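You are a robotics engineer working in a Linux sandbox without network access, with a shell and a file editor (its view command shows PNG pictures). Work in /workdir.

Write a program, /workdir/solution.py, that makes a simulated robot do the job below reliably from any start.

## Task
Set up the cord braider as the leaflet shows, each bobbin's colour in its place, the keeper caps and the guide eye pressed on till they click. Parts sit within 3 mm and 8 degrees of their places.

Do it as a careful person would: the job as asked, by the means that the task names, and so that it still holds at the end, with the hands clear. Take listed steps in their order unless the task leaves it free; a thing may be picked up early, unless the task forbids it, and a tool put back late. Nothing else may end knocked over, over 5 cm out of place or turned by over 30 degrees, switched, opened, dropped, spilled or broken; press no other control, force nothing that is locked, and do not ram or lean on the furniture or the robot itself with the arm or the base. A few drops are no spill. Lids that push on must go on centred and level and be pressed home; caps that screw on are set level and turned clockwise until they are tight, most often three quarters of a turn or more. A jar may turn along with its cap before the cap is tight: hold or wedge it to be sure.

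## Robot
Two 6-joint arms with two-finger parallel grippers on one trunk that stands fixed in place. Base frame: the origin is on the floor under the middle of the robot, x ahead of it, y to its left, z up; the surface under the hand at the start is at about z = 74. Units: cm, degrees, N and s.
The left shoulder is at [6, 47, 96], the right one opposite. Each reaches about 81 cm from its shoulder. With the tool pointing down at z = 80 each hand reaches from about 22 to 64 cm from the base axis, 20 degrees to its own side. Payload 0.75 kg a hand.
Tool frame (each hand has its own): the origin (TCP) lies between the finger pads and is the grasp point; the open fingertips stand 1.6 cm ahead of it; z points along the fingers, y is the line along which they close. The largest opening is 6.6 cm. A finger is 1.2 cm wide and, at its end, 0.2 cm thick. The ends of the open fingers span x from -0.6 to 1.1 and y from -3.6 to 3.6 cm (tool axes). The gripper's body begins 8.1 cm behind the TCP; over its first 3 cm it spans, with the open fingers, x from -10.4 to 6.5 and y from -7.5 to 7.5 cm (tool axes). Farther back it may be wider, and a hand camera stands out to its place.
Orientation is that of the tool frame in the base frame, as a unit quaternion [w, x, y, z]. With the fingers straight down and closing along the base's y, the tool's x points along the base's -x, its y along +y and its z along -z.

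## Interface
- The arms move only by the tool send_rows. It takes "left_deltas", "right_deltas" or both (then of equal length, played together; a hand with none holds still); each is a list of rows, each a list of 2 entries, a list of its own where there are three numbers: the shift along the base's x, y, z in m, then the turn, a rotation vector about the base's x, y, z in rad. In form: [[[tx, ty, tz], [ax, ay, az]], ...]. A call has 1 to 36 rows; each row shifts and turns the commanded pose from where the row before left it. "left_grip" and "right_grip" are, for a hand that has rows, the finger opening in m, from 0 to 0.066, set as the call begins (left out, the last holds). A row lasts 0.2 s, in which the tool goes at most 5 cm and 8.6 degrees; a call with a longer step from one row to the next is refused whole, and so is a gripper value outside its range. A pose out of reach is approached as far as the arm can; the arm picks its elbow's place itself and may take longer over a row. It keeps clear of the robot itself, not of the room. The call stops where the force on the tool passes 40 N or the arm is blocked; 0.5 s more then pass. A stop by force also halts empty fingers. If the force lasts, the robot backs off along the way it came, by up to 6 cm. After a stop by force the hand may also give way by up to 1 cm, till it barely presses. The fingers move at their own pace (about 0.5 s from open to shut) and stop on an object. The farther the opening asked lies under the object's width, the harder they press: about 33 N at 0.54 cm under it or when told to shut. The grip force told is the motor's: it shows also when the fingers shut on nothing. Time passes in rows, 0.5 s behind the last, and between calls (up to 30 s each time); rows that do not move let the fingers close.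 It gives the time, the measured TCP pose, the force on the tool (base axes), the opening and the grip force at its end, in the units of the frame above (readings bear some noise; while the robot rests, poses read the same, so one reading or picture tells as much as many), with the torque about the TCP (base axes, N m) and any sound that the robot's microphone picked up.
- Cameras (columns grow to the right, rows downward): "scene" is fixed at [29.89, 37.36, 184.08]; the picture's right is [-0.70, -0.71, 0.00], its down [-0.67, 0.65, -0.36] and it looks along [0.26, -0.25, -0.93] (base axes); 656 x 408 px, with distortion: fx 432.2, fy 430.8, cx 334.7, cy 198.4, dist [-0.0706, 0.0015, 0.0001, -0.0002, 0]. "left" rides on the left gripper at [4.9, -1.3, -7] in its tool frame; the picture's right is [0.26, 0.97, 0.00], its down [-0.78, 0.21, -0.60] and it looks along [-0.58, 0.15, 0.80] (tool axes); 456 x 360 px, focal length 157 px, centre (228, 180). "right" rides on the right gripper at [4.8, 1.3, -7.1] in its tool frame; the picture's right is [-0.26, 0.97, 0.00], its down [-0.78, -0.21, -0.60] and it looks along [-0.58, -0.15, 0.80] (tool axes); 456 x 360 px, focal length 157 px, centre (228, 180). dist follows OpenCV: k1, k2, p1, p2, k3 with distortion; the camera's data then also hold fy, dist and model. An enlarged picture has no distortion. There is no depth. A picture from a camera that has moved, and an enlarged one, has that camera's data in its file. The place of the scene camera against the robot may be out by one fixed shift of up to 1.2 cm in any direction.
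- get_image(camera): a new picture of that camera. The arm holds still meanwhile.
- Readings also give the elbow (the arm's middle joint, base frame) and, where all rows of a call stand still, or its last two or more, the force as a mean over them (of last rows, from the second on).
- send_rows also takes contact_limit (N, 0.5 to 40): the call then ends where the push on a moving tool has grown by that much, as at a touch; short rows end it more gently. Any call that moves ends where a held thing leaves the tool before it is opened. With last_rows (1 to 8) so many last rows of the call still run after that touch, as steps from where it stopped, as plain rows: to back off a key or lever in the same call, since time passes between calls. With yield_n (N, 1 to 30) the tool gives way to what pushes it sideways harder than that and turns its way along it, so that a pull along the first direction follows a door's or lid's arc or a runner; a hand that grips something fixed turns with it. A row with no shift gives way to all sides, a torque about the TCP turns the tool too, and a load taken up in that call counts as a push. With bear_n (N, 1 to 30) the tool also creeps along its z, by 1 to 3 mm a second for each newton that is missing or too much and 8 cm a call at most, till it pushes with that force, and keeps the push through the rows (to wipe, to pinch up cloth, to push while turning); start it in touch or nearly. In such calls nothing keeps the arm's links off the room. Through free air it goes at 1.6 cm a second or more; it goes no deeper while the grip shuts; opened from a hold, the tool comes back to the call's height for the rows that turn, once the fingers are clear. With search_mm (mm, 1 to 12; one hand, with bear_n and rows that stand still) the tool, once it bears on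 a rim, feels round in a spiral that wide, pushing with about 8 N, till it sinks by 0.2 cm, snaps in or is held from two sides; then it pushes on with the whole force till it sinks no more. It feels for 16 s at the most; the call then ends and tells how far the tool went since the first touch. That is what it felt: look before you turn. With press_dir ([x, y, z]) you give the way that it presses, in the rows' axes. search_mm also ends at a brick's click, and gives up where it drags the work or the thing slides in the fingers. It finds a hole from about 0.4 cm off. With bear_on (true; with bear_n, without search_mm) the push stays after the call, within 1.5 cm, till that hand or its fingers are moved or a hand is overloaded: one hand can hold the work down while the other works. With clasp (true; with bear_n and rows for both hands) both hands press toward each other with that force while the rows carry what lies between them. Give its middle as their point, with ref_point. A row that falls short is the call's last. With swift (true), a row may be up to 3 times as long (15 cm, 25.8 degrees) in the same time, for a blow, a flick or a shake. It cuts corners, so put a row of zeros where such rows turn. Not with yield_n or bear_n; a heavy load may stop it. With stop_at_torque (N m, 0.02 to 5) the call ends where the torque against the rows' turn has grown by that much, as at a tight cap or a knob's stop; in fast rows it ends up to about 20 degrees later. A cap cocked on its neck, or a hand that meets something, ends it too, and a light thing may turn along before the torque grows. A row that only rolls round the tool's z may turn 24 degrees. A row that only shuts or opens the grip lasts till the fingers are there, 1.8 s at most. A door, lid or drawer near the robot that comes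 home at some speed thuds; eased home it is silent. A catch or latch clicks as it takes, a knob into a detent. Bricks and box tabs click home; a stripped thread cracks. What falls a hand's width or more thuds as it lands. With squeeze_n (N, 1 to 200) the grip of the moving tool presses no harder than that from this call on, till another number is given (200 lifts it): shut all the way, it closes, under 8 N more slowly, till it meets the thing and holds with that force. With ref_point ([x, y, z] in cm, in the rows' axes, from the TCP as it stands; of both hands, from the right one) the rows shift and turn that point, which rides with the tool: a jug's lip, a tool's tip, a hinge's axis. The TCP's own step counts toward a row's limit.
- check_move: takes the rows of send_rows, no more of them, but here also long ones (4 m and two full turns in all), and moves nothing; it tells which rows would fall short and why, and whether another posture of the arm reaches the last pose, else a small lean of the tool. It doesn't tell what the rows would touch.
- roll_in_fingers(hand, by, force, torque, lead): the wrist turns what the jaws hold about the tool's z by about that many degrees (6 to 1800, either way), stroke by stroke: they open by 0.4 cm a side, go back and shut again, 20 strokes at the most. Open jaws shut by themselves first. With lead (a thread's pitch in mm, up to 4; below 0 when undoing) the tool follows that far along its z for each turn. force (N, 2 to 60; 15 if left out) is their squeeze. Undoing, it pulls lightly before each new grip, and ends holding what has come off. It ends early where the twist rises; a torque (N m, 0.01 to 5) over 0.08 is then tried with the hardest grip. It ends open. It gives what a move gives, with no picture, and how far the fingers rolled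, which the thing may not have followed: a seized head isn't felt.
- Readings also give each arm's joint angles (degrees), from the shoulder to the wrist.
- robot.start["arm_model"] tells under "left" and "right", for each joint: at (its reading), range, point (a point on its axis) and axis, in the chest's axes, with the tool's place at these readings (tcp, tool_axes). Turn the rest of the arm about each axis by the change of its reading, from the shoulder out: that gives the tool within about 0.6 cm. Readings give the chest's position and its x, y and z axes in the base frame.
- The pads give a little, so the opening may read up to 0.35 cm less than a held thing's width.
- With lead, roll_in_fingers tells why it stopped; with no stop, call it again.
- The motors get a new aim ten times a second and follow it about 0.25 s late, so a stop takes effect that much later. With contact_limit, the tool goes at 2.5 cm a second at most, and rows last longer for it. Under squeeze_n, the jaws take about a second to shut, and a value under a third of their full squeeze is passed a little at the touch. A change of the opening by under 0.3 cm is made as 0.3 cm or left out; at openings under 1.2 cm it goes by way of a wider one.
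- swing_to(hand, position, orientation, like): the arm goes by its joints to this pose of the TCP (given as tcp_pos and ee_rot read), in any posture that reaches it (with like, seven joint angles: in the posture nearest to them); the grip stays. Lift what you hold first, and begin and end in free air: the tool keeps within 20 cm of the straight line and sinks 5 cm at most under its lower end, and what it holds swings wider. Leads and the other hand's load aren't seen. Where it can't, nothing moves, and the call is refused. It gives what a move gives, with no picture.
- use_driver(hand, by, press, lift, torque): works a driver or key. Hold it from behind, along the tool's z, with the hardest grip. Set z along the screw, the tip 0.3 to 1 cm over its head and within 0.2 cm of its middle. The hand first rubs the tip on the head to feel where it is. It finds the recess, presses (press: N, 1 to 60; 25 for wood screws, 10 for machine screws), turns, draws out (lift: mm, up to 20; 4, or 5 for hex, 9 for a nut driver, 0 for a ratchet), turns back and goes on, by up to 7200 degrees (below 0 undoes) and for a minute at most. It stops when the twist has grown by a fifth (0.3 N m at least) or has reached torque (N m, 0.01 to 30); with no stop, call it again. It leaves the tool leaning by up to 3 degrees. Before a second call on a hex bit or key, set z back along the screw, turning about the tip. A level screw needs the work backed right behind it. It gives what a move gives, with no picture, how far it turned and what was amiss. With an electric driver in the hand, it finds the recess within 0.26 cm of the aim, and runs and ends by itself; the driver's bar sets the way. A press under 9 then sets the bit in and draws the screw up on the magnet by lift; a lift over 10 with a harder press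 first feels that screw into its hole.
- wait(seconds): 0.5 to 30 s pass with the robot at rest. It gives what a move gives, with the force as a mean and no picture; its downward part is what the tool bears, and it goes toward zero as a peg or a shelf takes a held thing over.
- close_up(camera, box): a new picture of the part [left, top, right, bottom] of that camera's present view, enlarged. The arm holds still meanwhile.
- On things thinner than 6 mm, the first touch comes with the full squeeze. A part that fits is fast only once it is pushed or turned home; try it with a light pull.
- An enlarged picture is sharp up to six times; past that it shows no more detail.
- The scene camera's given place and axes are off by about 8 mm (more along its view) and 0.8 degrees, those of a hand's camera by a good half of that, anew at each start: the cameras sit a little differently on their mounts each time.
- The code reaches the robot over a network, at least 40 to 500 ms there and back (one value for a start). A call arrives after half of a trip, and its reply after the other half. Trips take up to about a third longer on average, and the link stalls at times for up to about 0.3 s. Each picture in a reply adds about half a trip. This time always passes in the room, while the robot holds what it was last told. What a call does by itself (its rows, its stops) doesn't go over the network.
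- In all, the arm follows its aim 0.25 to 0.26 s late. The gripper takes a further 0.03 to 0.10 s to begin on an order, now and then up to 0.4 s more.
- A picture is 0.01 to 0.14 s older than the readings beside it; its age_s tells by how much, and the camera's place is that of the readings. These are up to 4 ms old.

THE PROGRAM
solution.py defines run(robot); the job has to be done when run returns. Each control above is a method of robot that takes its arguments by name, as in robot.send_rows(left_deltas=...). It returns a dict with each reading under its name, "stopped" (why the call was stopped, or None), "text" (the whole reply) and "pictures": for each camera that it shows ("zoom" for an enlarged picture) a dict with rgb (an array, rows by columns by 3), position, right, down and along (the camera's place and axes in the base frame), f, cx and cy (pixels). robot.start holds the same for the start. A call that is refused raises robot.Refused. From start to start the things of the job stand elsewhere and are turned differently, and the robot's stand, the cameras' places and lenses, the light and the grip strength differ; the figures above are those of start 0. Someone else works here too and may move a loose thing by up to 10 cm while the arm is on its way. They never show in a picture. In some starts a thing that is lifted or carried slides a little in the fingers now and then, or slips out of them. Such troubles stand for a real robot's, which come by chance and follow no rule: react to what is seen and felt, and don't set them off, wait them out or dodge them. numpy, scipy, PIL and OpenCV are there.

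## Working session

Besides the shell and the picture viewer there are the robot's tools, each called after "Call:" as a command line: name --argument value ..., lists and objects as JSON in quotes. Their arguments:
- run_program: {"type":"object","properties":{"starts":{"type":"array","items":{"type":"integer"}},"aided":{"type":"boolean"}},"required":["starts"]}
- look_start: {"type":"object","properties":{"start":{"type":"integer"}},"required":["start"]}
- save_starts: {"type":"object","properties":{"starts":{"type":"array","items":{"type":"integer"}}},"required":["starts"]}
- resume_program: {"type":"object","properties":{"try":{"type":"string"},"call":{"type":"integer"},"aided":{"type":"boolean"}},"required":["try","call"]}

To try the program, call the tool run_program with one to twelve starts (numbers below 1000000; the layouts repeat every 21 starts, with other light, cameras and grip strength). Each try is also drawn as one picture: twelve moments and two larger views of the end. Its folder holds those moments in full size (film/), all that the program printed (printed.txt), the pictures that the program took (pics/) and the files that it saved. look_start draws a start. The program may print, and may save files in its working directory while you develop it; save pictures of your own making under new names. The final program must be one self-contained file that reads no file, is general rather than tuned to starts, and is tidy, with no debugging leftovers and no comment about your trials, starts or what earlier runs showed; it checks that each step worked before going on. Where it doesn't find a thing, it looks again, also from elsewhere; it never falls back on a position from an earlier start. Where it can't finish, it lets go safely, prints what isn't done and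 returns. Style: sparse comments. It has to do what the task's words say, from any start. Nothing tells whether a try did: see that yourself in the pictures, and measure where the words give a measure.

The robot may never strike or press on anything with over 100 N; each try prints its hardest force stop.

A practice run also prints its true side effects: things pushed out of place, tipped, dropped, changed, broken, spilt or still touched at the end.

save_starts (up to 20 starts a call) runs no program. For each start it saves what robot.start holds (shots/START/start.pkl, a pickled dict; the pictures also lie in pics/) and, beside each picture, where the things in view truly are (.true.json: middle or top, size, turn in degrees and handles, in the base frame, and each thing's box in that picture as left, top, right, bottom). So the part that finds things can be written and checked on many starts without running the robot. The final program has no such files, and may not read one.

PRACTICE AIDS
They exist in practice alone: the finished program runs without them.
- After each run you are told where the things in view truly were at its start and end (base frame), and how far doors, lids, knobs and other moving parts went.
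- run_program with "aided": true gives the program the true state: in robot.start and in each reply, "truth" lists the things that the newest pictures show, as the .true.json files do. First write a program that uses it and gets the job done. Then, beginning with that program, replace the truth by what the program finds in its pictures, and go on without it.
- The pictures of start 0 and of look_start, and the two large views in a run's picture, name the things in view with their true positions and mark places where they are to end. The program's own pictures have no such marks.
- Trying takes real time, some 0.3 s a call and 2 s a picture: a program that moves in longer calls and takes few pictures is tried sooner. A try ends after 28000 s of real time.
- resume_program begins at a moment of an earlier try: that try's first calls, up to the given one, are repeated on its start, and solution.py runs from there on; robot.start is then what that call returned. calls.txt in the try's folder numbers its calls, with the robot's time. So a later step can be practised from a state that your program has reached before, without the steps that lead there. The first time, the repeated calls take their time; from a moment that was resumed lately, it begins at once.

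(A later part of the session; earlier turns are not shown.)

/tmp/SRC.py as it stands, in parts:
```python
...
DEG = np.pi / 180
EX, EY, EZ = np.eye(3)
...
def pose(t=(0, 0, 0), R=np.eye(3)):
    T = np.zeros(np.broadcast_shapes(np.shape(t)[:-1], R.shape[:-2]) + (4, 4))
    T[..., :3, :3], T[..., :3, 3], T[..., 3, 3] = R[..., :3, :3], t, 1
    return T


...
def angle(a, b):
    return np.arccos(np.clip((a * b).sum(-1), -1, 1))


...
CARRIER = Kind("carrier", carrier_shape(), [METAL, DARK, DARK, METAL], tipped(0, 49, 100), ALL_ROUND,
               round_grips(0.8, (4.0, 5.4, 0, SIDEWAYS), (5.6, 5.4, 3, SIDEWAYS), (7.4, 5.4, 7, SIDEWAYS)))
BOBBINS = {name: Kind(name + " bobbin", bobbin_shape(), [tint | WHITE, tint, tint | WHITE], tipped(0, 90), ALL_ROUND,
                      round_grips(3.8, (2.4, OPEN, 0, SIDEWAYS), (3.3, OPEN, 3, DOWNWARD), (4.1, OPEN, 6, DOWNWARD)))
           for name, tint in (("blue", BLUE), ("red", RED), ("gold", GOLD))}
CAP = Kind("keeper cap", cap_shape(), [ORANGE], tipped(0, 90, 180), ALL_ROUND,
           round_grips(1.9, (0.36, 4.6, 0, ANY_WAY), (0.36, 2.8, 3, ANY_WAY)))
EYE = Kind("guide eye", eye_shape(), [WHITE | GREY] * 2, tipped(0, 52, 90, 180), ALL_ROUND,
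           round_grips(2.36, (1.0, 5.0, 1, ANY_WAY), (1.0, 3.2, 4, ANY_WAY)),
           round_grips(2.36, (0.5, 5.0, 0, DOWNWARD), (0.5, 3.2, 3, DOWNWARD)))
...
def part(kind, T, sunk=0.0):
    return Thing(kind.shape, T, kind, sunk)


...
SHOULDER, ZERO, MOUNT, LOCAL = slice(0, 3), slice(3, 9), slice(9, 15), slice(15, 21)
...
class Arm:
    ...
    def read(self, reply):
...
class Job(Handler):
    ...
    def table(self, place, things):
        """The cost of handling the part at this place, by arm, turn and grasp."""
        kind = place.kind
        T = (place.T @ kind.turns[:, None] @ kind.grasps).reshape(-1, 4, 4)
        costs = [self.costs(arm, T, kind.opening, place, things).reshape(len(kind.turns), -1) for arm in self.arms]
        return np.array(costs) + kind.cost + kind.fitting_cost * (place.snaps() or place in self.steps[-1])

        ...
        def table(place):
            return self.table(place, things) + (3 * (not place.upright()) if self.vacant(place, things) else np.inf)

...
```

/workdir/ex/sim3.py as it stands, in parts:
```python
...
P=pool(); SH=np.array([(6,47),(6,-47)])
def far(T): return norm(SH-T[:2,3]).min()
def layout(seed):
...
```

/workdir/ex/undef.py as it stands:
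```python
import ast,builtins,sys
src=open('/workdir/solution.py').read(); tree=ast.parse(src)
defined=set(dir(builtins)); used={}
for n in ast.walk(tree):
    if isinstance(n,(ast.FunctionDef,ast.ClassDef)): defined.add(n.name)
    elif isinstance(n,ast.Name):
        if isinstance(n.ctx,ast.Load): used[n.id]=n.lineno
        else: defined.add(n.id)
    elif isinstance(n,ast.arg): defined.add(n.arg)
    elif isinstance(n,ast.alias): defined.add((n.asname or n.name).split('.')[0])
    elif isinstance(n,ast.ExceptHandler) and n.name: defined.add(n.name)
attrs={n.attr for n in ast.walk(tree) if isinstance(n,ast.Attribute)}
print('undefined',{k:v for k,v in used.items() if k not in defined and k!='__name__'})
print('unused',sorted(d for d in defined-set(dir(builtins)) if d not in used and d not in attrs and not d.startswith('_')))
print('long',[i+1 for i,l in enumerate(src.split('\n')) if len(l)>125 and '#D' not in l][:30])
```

```bash
cd /workdir; cat > /tmp/a.py <<'E'
import sys; sys.argv=['x']
exec(open('/workdir/ex/sim3.py').read())
print({(k if isinstance(k,str) else k.name):round(max(far(T) for T,_,_ in v),1) for k,v in P.items()})
job=layout(1)
b=next(t for t in job.things if t.kind is BOBBINS['gold']); print(far(b.T),[ (a.shoulder+a.x[SHOULDER],a.x[ZERO]/DEG) for a in job.arms])
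others=[t for t in job.things if t is not b]
for name,th in (('base only',[job.base]),('fixed',[t for t in others if not t.loose]),('all',others)):
    tb=job.table(b,th); print(name,tb.min())
arm=job.arms[1]
for kind in (BOBBINS['gold'],CARRIER,CAP,EYE):
  for r in range(66,82,2):
    p=part(kind,pose((6+r*np.cos(.2),-47+r*np.sin(.2),74))); tb=job.table(p,[job.base]); a,k,g=np.unravel_index(tb.argmin(),tb.shape)
    print('%d:%.0f(l%.0f)'%(r,tb.min(),angle(kind.grasps[g][:3,2],-EZ)/DEG),end=' ')
  print(kind.name)
E
OMP_NUM_THREADS=1 python /tmp/a.py
```

```text
{'guide arch': np.float64(65.0), 'arch holder': np.float64(65.0), 'crank': np.float64(70.5), 'crank holder': np.float64(70.5), 'carrier holder': np.float64(47.7), 'bobbin': np.float64(74.3), 'keeper cap': np.float64(71.8), 'carrier': np.float64(72.9), 'guide eye': np.float64(70.2)}
73.28292003336071 [(array([ 5.65, 45.56, 96.1 ]), array([-0.69,  0.18,  0.05,  1.69, -0.22, -4.98])), (array([  5.16, -47.99,  96.02]), array([ 0.6 , -0.47,  1.01, -1.7 , -2.7 ,  0.99]))]
base only 11.155604744646723
fixed inf
all inf
66:1(l28) 68:1(l32) 70:2(l40) 72:4(l48) 74:14(l56) 76:inf(l100) 78:inf(l100) 80:inf(l100) gold bobbin
66:1(l28) 68:1(l32) 70:2(l40) 72:3(l48) 74:8(l56) 76:inf(l100) 78:inf(l100) 80:inf(l100) carrier
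66:1(l28) 68:2(l36) 70:3(l44) 72:9(l52) 74:inf(l180) 76:inf(l180) 78:inf(l180) 80:inf(l180) keeper cap
66:1(l28) 68:2(l36) 70:3(l44) 72:8(l52) 74:inf(l180) 76:inf(l180) 78:inf(l180) 80:inf(l180) guide eye
```

```bash
cd /workdir; ls; ls ex | head -100; pgrep -af sim3; cat /tmp/r1.txt /tmp/r2.txt | tail -80; cat build.sh
```

```text
build.sh
ex
m.png
mont.py
pics
runs
shots
solution.py
src
src_old
start0
an3.py
an3b.py
an3c.py
archcases.pkl
archseq.pkl
base0.py
bases.pkl
bases2.pkl
cal.pkl
chk1.py
col.py
d1.py
debug_039.py
dev.py
dev2.py
e1.py
e10.py
e11.py
e12.py
e2.py
e8.py
e9.py
errmodel.py
errmodel2.py
fa.py
final_029.py
final_034.py
fing.py
fing2.py
fit.pkl
fitbase.py
fitparts.py
i_job_old.py
k1.py
k2.py
kin0.py
lf.py
mode_drop.py
mode_resume190.py
mode_resume2.py
shares.py
showlog.py
sim.py
sim2.py
sim3.py
src_ctx10
src_ctx5
src_ctx6
src_ctx7
src_ctx8
src_ctx9
sub.py
t1.py
t10.py
t11.py
t12.py
t13.py
t14.py
t15.py
t16.py
t17.py
t18.py
t19.py
t2.py
t20.py
t21.py
t22.py
t23.py
t24.py
t25.py
t26.py
t27.py
t28.py
t29.py
t3.py
t30.py
t31.py
t32.py
t33.py
t34.py
t35.py
t36.py
t4.py
t5.py
t6.py
t7.py
t8.py
t9.py
truth.py
u1.py
u2.py
u3.py
u4.py
u5.py
u6.py
u7.py
u8.py
u9.py
undef.py
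x20.py
Setback: no hand can bring the gold bobbin to its place.
Setback: no hand can bring the gold bobbin to its place.
Setback: no hand can bring the gold bobbin to its place.
S1 [48. 11.] 204s no hand can bring the gold bobbin to its place |12 L:eye>tbl |5 L:carr |5 L:carr |5 L:carr |5 L:carr |16 R:bobb>tbl L:bobb |7 L:bobb |5 L:bobb 
  TROUBLE no hand can bring the gold bobbin to its place
 
  TROUBLE no hand can bring the gold bobbin to its place
 
  TROUBLE no hand can bring the gold bobbin to its place
 [('guide arch', [57.3, 34.6, 74.5], -84), ('crank', [56.0, -28.4, 75.9], -98), ('gold bobbin', [74.5, -21.1, 73.9], 170), ('keeper cap', [68.9, -34.9, 74.0], -58), ('keeper cap', [49.4, -26.9, 74.0], -69), ('keeper cap', [70.1, -21.8, 74.0], 153), ('keeper cap', [34.5, -14.7, 74.0], -28), ('guide eye', [26.0, 7.5, 74.0], 0)]
S3 [49. 12.] 237s OK |6 L:carr |5 L:carr |5 L:carr |5 L:carr |10 R:bobb>tbl L:bobb |24 R:bobb |9 R:bobb |5 L:bobb |17 R:cap>tbl L:cap |12 R:cap |7 L:cap |6 L:cap |13 L:arch |7 L:eye |12 R:cran
S5 [53. 16.] 168s OK |17 L:carr |9 L:carr |5 L:carr |5 L:carr |10 R:bobb>tbl L:bobb |17 R:bobb>tbl L:bobb |11 R:bobb>tbl L:bobb |10 R:bobb>tbl L:bobb |12 R:cap>tbl L:cap |13 R:cap>tbl L:cap |12 R:cap>tbl L:cap |6 L:cap |6 L:arch |14 R:eye>tbl L:eye |30 R:cran>tbl L:cran
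S7 [48. 11.] 227s OK rake left carrier 8.13592101023444 keeper cap [61.69  6.11] [63.5  12.88] |5 L:carr |5 L:carr |5 L:carr |10 R:bobb>tbl L:bobb |10 R:bobb>tbl L:bobb |12 R:bobb |5 L:bobb |12 R:cap>tbl L:cap |13 R:cap>tbl L:cap |11 L:cap |11 R:cap |5 L:arch |7 L:eye |27 R:cran>tbl R:cran
S9 [48.  1.] 147s OK |10 L:carr |8 L:carr |5 R:carr |5 L:carr |13 R:bobb |8 R:bobb |7 R:bobb |6 R:bobb |25 R:cap |10 R:cap |9 R:cap |6 R:cap |9 L:arch |14 R:eye |11 R:cran
S11 [49. 21.] 173s OK |5 L:carr |5 L:carr |5 L:carr |5 L:carr |10 R:bobb>tbl L:bobb |10 R:bobb>tbl L:bobb |10 R:bobb>tbl L:bobb |9 L:bobb |12 R:cap>tbl L:cap |12 R:cap>tbl L:cap |12 R:cap>tbl L:cap |12 R:cap>tbl L:cap |8 L:arch |13 R:eye>tbl L:eye |19 R:cran
S13 [48.  6.] 170s OK |11 L:carr |5 L:carr |5 L:carr |5 L:carr |11 R:bobb>tbl L:bobb |11 R:bobb |10 R:bobb |6 R:bobb |12 R:cap>tbl L:cap |12 R:cap>tbl L:cap |13 R:cap |8 R:cap |6 L:arch |16 R:eye>tbl L:eye |11 R:cran
S15 [48. 11.] 234s OK |6 L:carr |5 L:carr |5 L:carr |5 L:carr |10 R:bobb>tbl L:bobb |12 R:bobb |8 R:bobb |6 L:bobb |12 R:cap>tbl L:cap |12 R:cap>tbl L:cap |13 R:cap>tbl L:cap |11 R:cap |5 L:arch |14 R:eye>tbl L:eye |11 R:cran
S17 [55.  8.] 167s OK |23 L:carr |9 L:carr |6 L:carr |5 L:carr |10 R:bobb>tbl L:bobb |12 R:bobb |8 R:bobb |6 L:bobb |12 R:cap>tbl L:cap |18 R:cap>tbl L:cap |10 R:cap |8 L:cap |10 L:arch |16 R:eye>tbl L:eye |11 R:cran
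S19 [50.  1.] 174s OK |28 L:carr>tbl R:carr |13 L:carr |6 L:carr |5 L:carr |12 R:bobb |8 R:bobb |7 R:bobb |5 R:bobb |13 R:cap>tbl L:cap |9 R:cap |9 R:cap |6 R:cap |9 L:arch |12 R:eye |13 R:cran
S2 [49. 12.] 166s OK |6 L:carr |5 L:carr |5 L:carr |5 L:carr |10 R:bobb>tbl L:bobb |11 R:bobb>tbl L:bobb |9 R:bobb |5 L:bobb |12 R:cap>tbl L:cap |14 R:cap>tbl L:cap |15 R:cap>tbl L:cap |11 R:cap |19 L:arch |13 R:eye>tbl L:eye |11 R:cran
S4 [55.  8.] 177s OK |8 L:carr |6 L:carr |5 L:carr |5 L:carr |12 R:bobb>tbl L:bobb |10 R:bobb>tbl L:bobb |12 R:bobb |8 R:bobb |24 R:cap [15: at 65,-17 lean 28 elb 39 clr 0.3] |12 R:cap>tbl L:cap |18 R:cap |8 L:cap |19 L:arch |16 R:eye>tbl L:eye |27 R:cran>tbl R:cran
S6 [48. 11.] 206s OK |5 L:carr |5 L:carr |5 L:carr |5 L:carr |19 R:bobb>tbl L:bobb |11 R:bobb>tbl L:bobb |9 R:bobb |5 L:bobb |13 R:cap>tbl L:cap |12 R:cap>tbl L:cap |11 L:cap |11 R:cap |11 L:arch |36 R:eye>tbl R:eye>tbl L:eye |10 R:cran
S8 [55.  8.] 209s OK |8 L:carr |5 L:carr |5 L:carr |36 L:carr [16: at 70,28 lean 28 elb 55 clr 0.2] |12 R:bobb>tbl L:bobb |13 R:bobb |6 L:bobb |6 L:bobb |12 R:cap>tbl L:cap |18 R:cap |12 L:cap |11 R:cap |16 L:arch |16 R:eye>tbl L:eye |11 R:cran
S10 [49.  2.] 218s OK |22 L:carr |6 R:carr |5 L:carr |5 L:carr |13 R:bobb |8 R:bobb |8 R:bobb |7 R:bobb |10 R:cap |9 R:cap |7 L:cap |6 R:cap |9 L:arch |12 R:eye |11 R:cran
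S12 [50.  1.] 177s OK |6 R:carr |6 L:carr |5 L:carr |5 L:carr |12 R:bobb |8 R:bobb |7 R:bobb |5 R:bobb |9 R:cap |9 R:cap |7 L:cap |6 R:cap |9 L:arch |13 R:eye |10 R:cran
S14 [48.  2.] 166s OK |8 L:carr |6 L:carr |6 L:carr |5 L:carr |11 R:bobb>tbl L:bobb |8 R:bobb |7 R:bobb |5 R:bobb |13 R:cap>tbl L:cap |10 R:cap |9 R:cap |6 R:cap |8 L:arch |13 R:eye |11 R:cran
S16 [48. -8.] 246s OK |14 R:eye>tbl |9 L:carr |6 L:carr |5 R:carr |5 R:carr |7 R:bobb |5 R:bobb |5 R:bobb |5 R:bobb |14 R:cap |10 R:cap |6 R:cap |6 R:cap |24 L:arch |8 R:eye |11 R:cran
S18 [48.  6.] 239s OK |6 L:carr |5 L:carr |5 L:carr |5 L:carr |11 R:bobb>tbl L:bobb |10 R:bobb |6 L:bobb |5 L:bobb |20 R:cap |13 R:cap |8 R:cap |6 L:cap |6 L:arch |14 R:eye>tbl L:eye |27 R:cran>tbl R:cran
S20 [48.  6.] 203s OK |9 L:carr |6 L:carr |5 L:carr |5 L:carr |9 R:bobb |7 R:bobb |5 L:bobb |5 L:bobb |12 R:cap>tbl L:cap |13 R:cap>tbl L:cap |12 R:cap |8 R:cap |6 L:arch |14 R:eye>tbl L:eye |11 R:cran
#!/bin/bash
# build.sh: debug build; build.sh final: without the lines marked #D and the hooks
cd /workdir
if [ "$1" = final ]; then cat src/*.py | grep -v '  #D$' > solution.py; else cat src/*.py ex/xcommon.py "$@" > solution.py; fi
python -m pyflakes solution.py 2>/dev/null; python -c "compile(open('solution.py').read(),'s','exec')"
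```

```bash
cd /workdir; pkill -f sim3; ls ex/mode.py ex/resume.txt 2>&1; ./build.sh final; python ex/undef.py; wc solution.py; sed -n 1,420p solution.py
```

```text
ls: cannot access 'ex/mode.py': No such file or directory
ls: cannot access 'ex/resume.txt': No such file or directory
undefined {}
unused ['run']
long []
  2002  12910 100284 solution.py
"""Sets up the cord braider. Lengths are in cm and angles in radians unless named otherwise."""
import collections
import contextlib
import copy
import functools
import itertools
import re

import cv2
import numpy as np
from scipy.optimize import linear_sum_assignment
from scipy.sparse.csgraph import dijkstra
from scipy.spatial import ConvexHull
from scipy.spatial.transform import Rotation

DEG = np.pi / 180
EX, EY, EZ = np.eye(3)
SCALE = np.r_[1, 1, 1, DEG, DEG, DEG]


# ---------------------------------------------------------------- geometry

def rot(v):
    return cv2.Rodrigues(np.asarray(v, float))[0]


def rotvec(R):
    return Rotation.from_matrix(R[:3, :3]).as_rotvec()


def norm(v):
    return np.linalg.norm(v, axis=-1)


def unit(v):
    return v / np.maximum(norm(v), 1e-9)[..., None]


def pose(t=(0, 0, 0), R=np.eye(3)):
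    T = np.zeros(np.broadcast_shapes(np.shape(t)[:-1], R.shape[:-2]) + (4, 4))
    T[..., :3, :3], T[..., :3, 3], T[..., 3, 3] = R[..., :3, :3], t, 1
    return T


def raised(T, height):
    return pose((0, 0, height)) @ T


def turn(v):
    return pose(R=rot(v))


def inv(T):
    return np.linalg.inv(T)


def apply(T, X):
    if T.ndim > 2:
        return X @ np.swapaxes(T[:, :3, :3], 1, 2) + T[:, None, :3, 3]
    return np.asarray(X, float) @ T[:3, :3].T + T[:3, 3]


def nudged(T, d):
    """T shifted by d[:3] and turned about its own origin by d[3:], both in world axes."""
    return pose(T[:3, 3] + d[:3], rot(d[3:]) @ T[:3, :3])


def offset(T, T0):
    return np.r_[T[:3, 3] - T0[:3, 3], rotvec(T[:3, :3] @ T0[:3, :3].T)]


def swing(a, b):
    """The least rotation that takes direction a to direction b."""
    c = np.cross(a, b)
    if norm(c) < 1e-9:
        c = 1e-8 * np.cross(a, EX if abs(a[0]) < 0.9 else EY)
    return rot(unit(c) * np.arctan2(norm(c), np.dot(a, b)))


def heading(v):
    return np.arctan2(v[1], v[0])


def angle(a, b):
    return np.arccos(np.clip((a * b).sum(-1), -1, 1))


def lever(r):
    """Takes a small motion about one point to the same motion about a point r away."""
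    A = np.eye(6)
    A[:3, 3:] = np.cross(np.eye(3), r).T
    return A


def spread(sigma, pivot=np.eye(4), T=None):
    """The covariance of the pose T, for errors of these sizes (cm and degrees) along and about the pivot's axes."""
    A = np.kron(np.eye(2), pivot[:3, :3]) * (sigma * SCALE)
    if T is not None:
        A = lever((T - pivot)[:3, 3]) @ A
    return A @ A.T


# ---------------------------------------------------------------- arm kinematics

UPPER, CRANK_ANGLE, FORE, HAND = np.hypot(5.955, 30), np.arctan2(5.955, 30), 30.0, 19.98


def euler_zy(a, b):
    ca, sa, cb, sb = np.cos(a), np.sin(a), np.cos(b), np.sin(b)
    return np.stack([ca * cb, -sa, ca * sb, sa * cb, ca, sa * sb, -sb, 0 * sa, cb], -1).reshape(*np.shape(a), 3, 3)


def elbow(shoulder, q):
    return shoulder + euler_zy(q[..., 0], q[..., 1]) @ [5.955, 0, 30]


def forward(shoulder, q):
    a, b, c, d, e, f = np.moveaxis(q, -1, 0)
    fore = euler_zy(a, b + c)
    R = fore @ euler_zy(d, e) @ euler_zy(f, 0 * f)
    return pose(elbow(shoulder, q) + FORE * fore[..., 2] + HAND * R[..., 2], R)


def jacobian(q):
    T = forward(np.zeros(3), q + np.vstack([np.zeros(6), 1e-5 * np.eye(6)]))
    return np.array([offset(moved, T[0]) for moved in T[1:]]).T / 1e-5


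def inverse(shoulder, T):
    """Joint angles, with the wrist bent downward, for a stack of tool poses; NaN where out of reach."""
    d = T[..., :3, 3] - HAND * T[..., :3, 2] - shoulder
    c = ((d * d).sum(-1) - UPPER ** 2 - FORE ** 2) / (2 * UPPER * FORE)
    bend = np.arccos(np.where(np.abs(c) < 1, c, np.nan))
    waist = np.arctan2(d[..., 1], d[..., 0])
    lift = np.arctan2(norm(d[..., :2]), d[..., 2]) - np.arctan2(FORE * np.sin(bend), UPPER + FORE * np.cos(bend))
    W = np.swapaxes(euler_zy(waist, lift + bend), -1, -2) @ T[..., :3, :3]
    return np.stack([waist, lift - CRANK_ANGLE, bend + CRANK_ANGLE, np.arctan2(W[..., 1, 2], W[..., 0, 2]),
                     np.arccos(np.clip(W[..., 2, 2], -1, 1)), np.arctan2(W[..., 2, 1], -W[..., 2, 0])], -1)


def hand_axes(azimuth, lean):
    """Tool axes with the jaws level and the fingers leaning from straight down toward the azimuth."""
    return euler_zy(*np.broadcast_arrays(azimuth, np.pi - lean))


# ---------------------------------------------------------------- shapes

def box_corners(lo, hi):
    return np.array(list(itertools.product(*zip(lo, hi))), float)


def skin_points(corners, spacing):
    """Points on the surface of the convex hull of the corners, about spacing apart."""
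    corners = np.asarray(corners, float)
    points = [corners]
    for face in corners[ConvexHull(corners).simplices]:
        n = int(np.ceil(norm(face - face[[1, 2, 0]]).max() / spacing * 2))
        points.append(np.array([(i, j, n - i - j) for i in range(n + 1) for j in range(n + 1 - i)]) @ face / n)
    points = np.vstack(points)
    return points[np.sort(np.unique(np.floor(points / spacing), axis=0, return_index=True)[1])]


class Shape:
    """A rigid thing: convex solids, and the edges by which a camera knows it."""

    def __init__(self, spacing=0.2):
        self.spacing = spacing
        self.hulls, self.corners, self.cones, self.bodies = [], [], [], []
        self.fixed = np.zeros((0, 7))

    def line(self, a, b, sign=0):
        self.fixed = np.vstack([self.fixed, self._samples(a, b, sign)])
        return self

    def _samples(self, a, b, sign=0):
        a, b = np.asarray(a, float), np.asarray(b, float)
        n = max(1, int(norm(b - a) / self.spacing))
        s = (np.arange(n)[:, None] + 0.5) / n
        return np.c_[a + s * (b - a), np.tile(np.r_[unit(b - a), sign], (n, 1))]

    def loop(self, points):
        for a, b in zip(points, np.roll(points, -1, axis=0)):
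            self.line(a, b)
        return self

    def circle(self, r, z, at=(0, 0), sign=0):
        n = max(10, int(2 * np.pi * r / self.spacing))
        a = np.arange(n) * 2 * np.pi / n
        c, s, o = np.cos(a), np.sin(a), np.ones(n)
        self.fixed = np.vstack([self.fixed, np.c_[at[0] + r * c, at[1] + r * s, z * o, -s, c, 0 * o, sign * o]])
        return self

    def solid(self, points):
        points = np.asarray(points, float)
        self.hulls.append(np.unique(ConvexHull(points).equations.round(5), axis=0))
        self.corners.append(points)
        return self

    def box(self, lo, hi, edges=True):
        points = box_corners(lo, hi)
        if edges:
            for a, b in itertools.combinations(points, 2):
                if np.count_nonzero(a != b) == 1:
                    self.line(a, b)
        self.bodies.append((points.mean(0), np.ptp(points, axis=0) / 2, False))
        return self.solid(points)

    def lathe(self, profile, at=(0, 0), edges=True):
        """A convex turned piece; profile lists (radius, z) from the bottom up."""
        if edges:
            for r, z in profile:
                self.circle(r, z, at)
            self.cones += [(at, *p, *q) for p, q in zip(profile, profile[1:])]
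        r, z = np.array(profile, float).T
        self.bodies.append((np.r_[at, (z[0] + z[-1]) / 2], np.r_[r.max(), r.max(), np.ptp(z) / 2], True))
        a = np.arange(20) * np.pi / 10
        return self.solid([(at[0] + r * np.cos(b), at[1] + r * np.sin(b), z) for r, z in profile for b in a])

    def bounds(self):
        points = np.vstack(self.corners)
        return box_corners(points.min(0), points.max(0))

    def hides(self, eye, X, skin=0.02):
        """Which of the points X lie behind this shape, shrunk by skin, as seen from eye."""
        hidden = np.zeros(len(X), bool)
        for planes in self.hulls:
            start = X @ planes[:, :3].T + planes[:, 3] + skin
            slope = (eye - X) @ planes[:, :3].T
            s = -start / np.where(np.abs(slope) < 1e-9, 1e-9, slope)
            enter = np.where(slope < 0, s, 0).max(1, initial=0)
            hidden |= enter < np.where(slope >= 0, s, 1).min(1, initial=1)
        return hidden

    def edges(self, eye):
        """Rows of point, tangent and contrast sign for the edges that show from eye."""
        rows = [self.fixed]
        for at, r0, z0, r1, z1 in self.cones:
            d = eye[:2] - at
            c = (r0 + (r1 - r0) * (eye[2] - z0) / (z1 - z0)) / max(norm(d), 1e-6)
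            if abs(c) < 1:
                for a in heading(d) + np.array([1, -1]) * np.arccos(c):
                    u = np.array([np.cos(a), np.sin(a)])
                    rows.append(self._samples(np.r_[at + r0 * u, z0], np.r_[at + r1 * u, z1]))
        rows = np.vstack(rows)
        return rows[~self.hides(eye, rows[:, :3])]

    def distance(self, X):
        best = np.full(X.shape[:-1], np.inf)
        for centre, half, round_ in self.bodies:
            d = np.abs(X - centre)
            d = np.stack([norm(d[..., :2]), d[..., 2]], -1) - half[1:] if round_ else d - half
            best = np.minimum(best, norm(np.maximum(d, 0)) + np.minimum(d.max(-1), 0))
        return best


# ---------------------------------------------------------------- the kit and the hand

TABLE, DECK = 74.0, 78.6
HOLES = np.array([(4.4, 4.4), (4.4, -4.4), (-4.4, 4.4), (-4.4, -4.4)])
EYE_SEAT, OPEN = (0, 0, 12.9), 6.6


def base_shape():
    s = Shape(0.3).box((-8.2, -11, -1.8), (8.2, 11, 0))
    for at in ((4.4, 0), (-4.4, 0), (0, 4.4), (0, -4.4)):
        s.circle(2.97, 0, at, -1).circle(3.32, 0, at, 1).circle(0.435, 0.02, at, 1)
    for at in HOLES:
        s.circle(0.51, 0, at)
    for y in (9, -9):
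        s.box((-1.09, y - 1.09, 0), (1.09, y + 1.09, 3.13)).circle(0.5, 3.13, (0, y))
    s.box((-0.49, -16.89, -0.5), (0.49, -15.91, 1.55))
    s.box((-8.8, -19.2, -4.6), (8.8, 11.2, -3.6), False).box((-7.6, -10.4, -3.4), (7.6, 10.4, -1.8), False)
    s.lathe([(2.3, -3.4), (2.3, -1.0)], (0, -16.4), False).lathe([(1.1, -1.0), (1.1, -0.5)], (0, -16.4), False)
    return s.box((-1.5, -15, -3.4), (1.5, -10, -2.0), False)


def carrier_shape():
    s = Shape(0.12).lathe([(0.3, 0), (0.45, 0.2), (0.45, 1.6)]).lathe([(1.7, 1.6), (1.7, 1.9)])
    return s.lathe([(1.0, 1.9), (1.0, 3.2)]).lathe([(0.4, 3.2), (0.4, 9.2), (0.28, 9.5)])


def bobbin_shape():
    s = Shape(0.15).lathe([(1.9, 0), (1.9, 0.3)]).lathe([(1.76, 0.3), (1.76, 4.9)], edges=False)
    s.cones.append(((0, 0), 1.76, 0.3, 1.76, 4.9))
    s.lathe([(1.9, 4.9), (1.9, 5.2)])
    for r, z in itertools.product((1.67, 0.76), (0, 5.2)):
        s.circle(r, z)
    return s


def arch_shape():
    s = Shape(0.25).box((-10.2, -1.4, 12.5), (10.2, 1.4, 13.7)).circle(0.79, 13.7)
    for x in (9, -9):
        s.lathe([(0.35, 0), (0.5, 0.2), (0.5, 12.5)], (x, 0))
    return s


def crank_shape():
    s = Shape(0.12).box((-1.2, -1.2, 0), (1.2, 1.2, 2.0)).box((1.2, -0.65, 1.3), (5.6, 0.65, 2.0))
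    s.loop([(0.55, 0.55, 2), (0.55, -0.55, 2), (-0.55, -0.55, 2), (-0.55, 0.55, 2)])
    knob = [(0.55, 2.0), (0.96, 2.93), (0.93, 4.8), (0.78, 5.0)]
    s.cones += [((4.85, 0), *p, *q) for p, q in zip(knob, knob[1:])]
    return s.lathe(knob, (4.85, 0), False).circle(0.85, 4.95, (4.85, 0))


def cap_shape():
    return Shape(0.08).lathe([(0.95, 0), (0.95, 1.17), (0.71, 1.49)]).circle(0.47, 0)


def eye_shape():
    s = Shape(0.08).lathe([(0.55, 0), (0.66, 0.2), (0.66, 0.8)]).lathe([(1.18, 0.8), (1.18, 1.68), (1.12, 1.8)])
    return s.circle(0.485, 1.8)


BASE = base_shape()
STAND = Shape().box((-20, -70, TABLE), (17.6, 70, 83.4), False)
LEAFLET = Shape().box((-0.3, -21.5, 0), (0.5, 21.5, 30), False)
ARCH_BLOCK = (-11.2, -2.5, -0.6), (11.2, 2.5, 3.4)
CRANK_BLOCK = (-6.45, -2.8, -2), (9.05, 2.8, 0)

# Finger points are (x, distance outward from the pad, z) in the tool's axes.
FINGER_TIP = np.array([(0.8, 0, 1.6), (-0.12, 0, 1.6), (0.8, 0.29, 1.6), (-0.12, 0.29, 1.6), (-2.8, 0.78, -5.7),
                       (-2.7, 3.0, -5.7), (1.85, 2.5, -3.4), (1.8, 0.55, -3.6), (2.1, 0.8, -5.8)])
FINGER_ROOT = np.array([(1.8, 0.6, -3.6), (1.85, 2.5, -3.4), (2.2, 3.3, -4.1), (1.9, 4.6, -5.1), (2.2, 0.8, -5.8),
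                        (2.1, 4.8, -5.9), (-2.8, 0.8, -5.7), (-2.8, 4.2, -5.7), (-2.8, 0.8, -8.2), (2.2, 0.8, -8.2),
                        (2.1, 4.2, -8.2), (-2.8, 4.2, -8.2)])
HAND_BLOCKS = [((-2.8, -7.3, -11.6), (1.6, 7.3, -8.1)), ((-10.4, -2.3, -14.5), (-2.8, 2.3, -9.6)),
               ((-3.6, -3.6, -23), (3.2, 3.6, -11.6))]
HAND_CAMERA = [(x, y, z) for x, z in ((1.6, -8.1), (4.3, -7.5), (5.6, -6.6), (6.6, -7.9), (5.3, -9), (1.6, -9.5))
               for y in (-2.2, 2.2)]


@functools.cache
def fingers(gap):
    s = Shape(0.1)
    for side in (1, -1):
        def place(p):
            return (np.asarray(p, float) + [0, gap / 2, 0]) * [1, side, 1]
        s.solid(place(FINGER_TIP)).solid(place(FINGER_ROOT))
        s.line(place((0.8, 0, 1.6)), place((-0.12, 0, 1.6))).line(place((-0.18, 0.02, 1.43)), place((-2.2, 0.6, -4)))
        s.line(place((0.85, 0.39, 1.37)), place((1.75, 2.29, -3)))
    return s


def hand_shape():
    s = Shape().box((-2.8, -7.5, -8.1), (2.2, 7.5, -3), False).box((-2, -5.5, -3), (1.8, 5.5, 1.6), False)
    for lo, hi in HAND_BLOCKS + [(np.min(HAND_CAMERA, 0), np.max(HAND_CAMERA, 0))]:
        s.box(lo, hi, False)
    return s


HAND_SHAPE, LIMB = hand_shape(), Shape().lathe([(4.5, -3), (4.5, 33)], edges=False)
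FINGER_POINTS = np.vstack([FINGER_TIP[:4], skin_points(FINGER_TIP, 0.9), skin_points(FINGER_ROOT, 1.5)])
BODY_POINTS = np.vstack([skin_points(HAND_CAMERA, 1.0)] + [skin_points(box_corners(*b), spacing)
                                                           for b, spacing in zip(HAND_BLOCKS, (1.6, 1.6, 3.0))])
HAND_POINTS = np.vstack([FINGER_POINTS, FINGER_POINTS * [1, -1, 1], BODY_POINTS])
JAW_SIDES = np.repeat([0.5, -0.5, 0], [len(FINGER_POINTS), len(FINGER_POINTS), len(BODY_POINTS)])

# Tints: red over green, green over blue, and brightness, as logarithms relative to the table top.
BROWN, WOOD, RED, BLUE, GOLD, ORANGE, GREEN, WHITE, GREY, DARK = 1 << np.arange(10)
METAL = WHITE | GREY | DARK
TINTS = np.array([(BROWN, 0.02, 0, 0), (BROWN, 0.04, 0.02, -0.6), (WOOD, 0.04, 0.13, 0.25), (WOOD, 0.07, 0.17, -0.3),
                  (RED, 0.55, -0.16, 0), (RED, 1.3, -0.15, -0.3), (BLUE, -0.3, -0.75, 0.1), (BLUE, -0.5, -1, 0),
                  (GOLD, 0.07, 0.55, 0.4), (GOLD, 0.11, 1, -0.1), (ORANGE, 0.43, 0.5, 0.2), (ORANGE, 0.52, 0.9, -0.1),
                  (ORANGE, 0.3, 0.25, 0.4), (GREEN, -0.6, 0, -0.2), (WHITE, -0.17, -0.2, 0.8),
                  (GREY, -0.17, -0.21, 0.2), (DARK, -0.18, -0.24, -0.65)])
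PAD = np.array([0.3, 0, 1.0])
ALL_ROUND, DOWNWARD, SIDEWAYS, ANY_WAY = range(0, 360, 10), range(-72, 73, 4), range(-100, 101, 4), range(-180, 180, 4)


class Kind:
    """A kind of thing: the tints of its solids, how it can lie, the turns that leave it alike, and its grips.

    A grip is (lowest point of the fingertips, width, opening, cost, azimuths, leans, cants of the jaws), in degrees.
    The carrying grips do not serve to fit the part.
    """

    def __init__(self, name, shape, paints, rests=((0, 0, 0),), turns=(0,), grips=(), carrying=()):
        self.name, self.shape = name, shape
        self.turns, self.turned = np.array([turn(a * DEG * EZ) for a in turns]), len(turns) > 2
        self.points = np.vstack([skin_points(c, 1.0) for c in shape.corners])
        self.size = norm(np.ptp(self.points, axis=0))
        self.rests = [self.resting(turn(np.multiply(r, DEG))) for r in rests]
        areas = [ConvexHull(c).area for c in shape.corners]
        spots = [0.15 * c.mean(0) + 0.85 * skin_points(c, np.sqrt(area / 30)) for c, area in zip(shape.corners, areas)]
        counts = [len(s) for s in spots]
        self.spots, self.paints = np.vstack(spots), np.repeat(paints, counts)
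        self.weights = np.repeat(np.divide(areas, counts), counts) / sum(areas)
        self.loose = bool(grips)
        if grips:
            rows = [(*point, width, opening, cost + (angles[2] / 14) ** 2, 33 * (some is carrying), *np.radians(angles))
                    for some in (grips, carrying) for point, width, opening, cost, *ranges in some
                    for angles in itertools.product(*ranges)]
            x, y, z, self.width, self.opening, self.cost, self.fitting_cost, azimuth, lean, cant = np.array(rows).T
            axes = Rotation.from_rotvec(np.outer(cant, EX)).as_matrix() @ hand_axes(azimuth, lean)
            z = z + 0.6 * np.maximum(np.cos(lean), 0) + 0.7 * np.abs(np.sin(lean))
            self.grasps = pose(np.c_[x, y, z], axes) @ pose(-PAD)

    def resting(self, T):
        """The pose, turned like T, in which the thing just touches the level z = 0."""
        return pose(-(self.points @ T[2, :3]).min() * EZ, T)

    def leanings(self):
        """Poses about 28 degrees apart, in which the thing would need another one to lean on."""
        tilts = [(tilt, way) for tilt in np.arange(20, 170, 28) * DEG
                 for way in ([0] if self.turned else np.linspace(0, 2 * np.pi, int(13 * np.sin(tilt) + 1), False))]
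        return [self.resting(turn(tilt * rot(way * EZ)[:, 1])) for tilt, way in tilts]


def tipped(*angles):
    return [(0, a, 0) for a in angles]


def round_grips(width, *rows):
    """The grips of a turned part, from rows of height, opening, cost and leans."""
    return [((0, 0, z), width, opening, cost, [0], leans, [0]) for z, opening, cost, leans in rows]


CARRIER = Kind("carrier", carrier_shape(), [METAL, DARK, DARK, METAL], tipped(0, 49, 100), ALL_ROUND,
               round_grips(0.8, (4.0, 5.4, 0, SIDEWAYS), (5.6, 5.4, 3, SIDEWAYS), (7.4, 5.4, 7, SIDEWAYS)))
```

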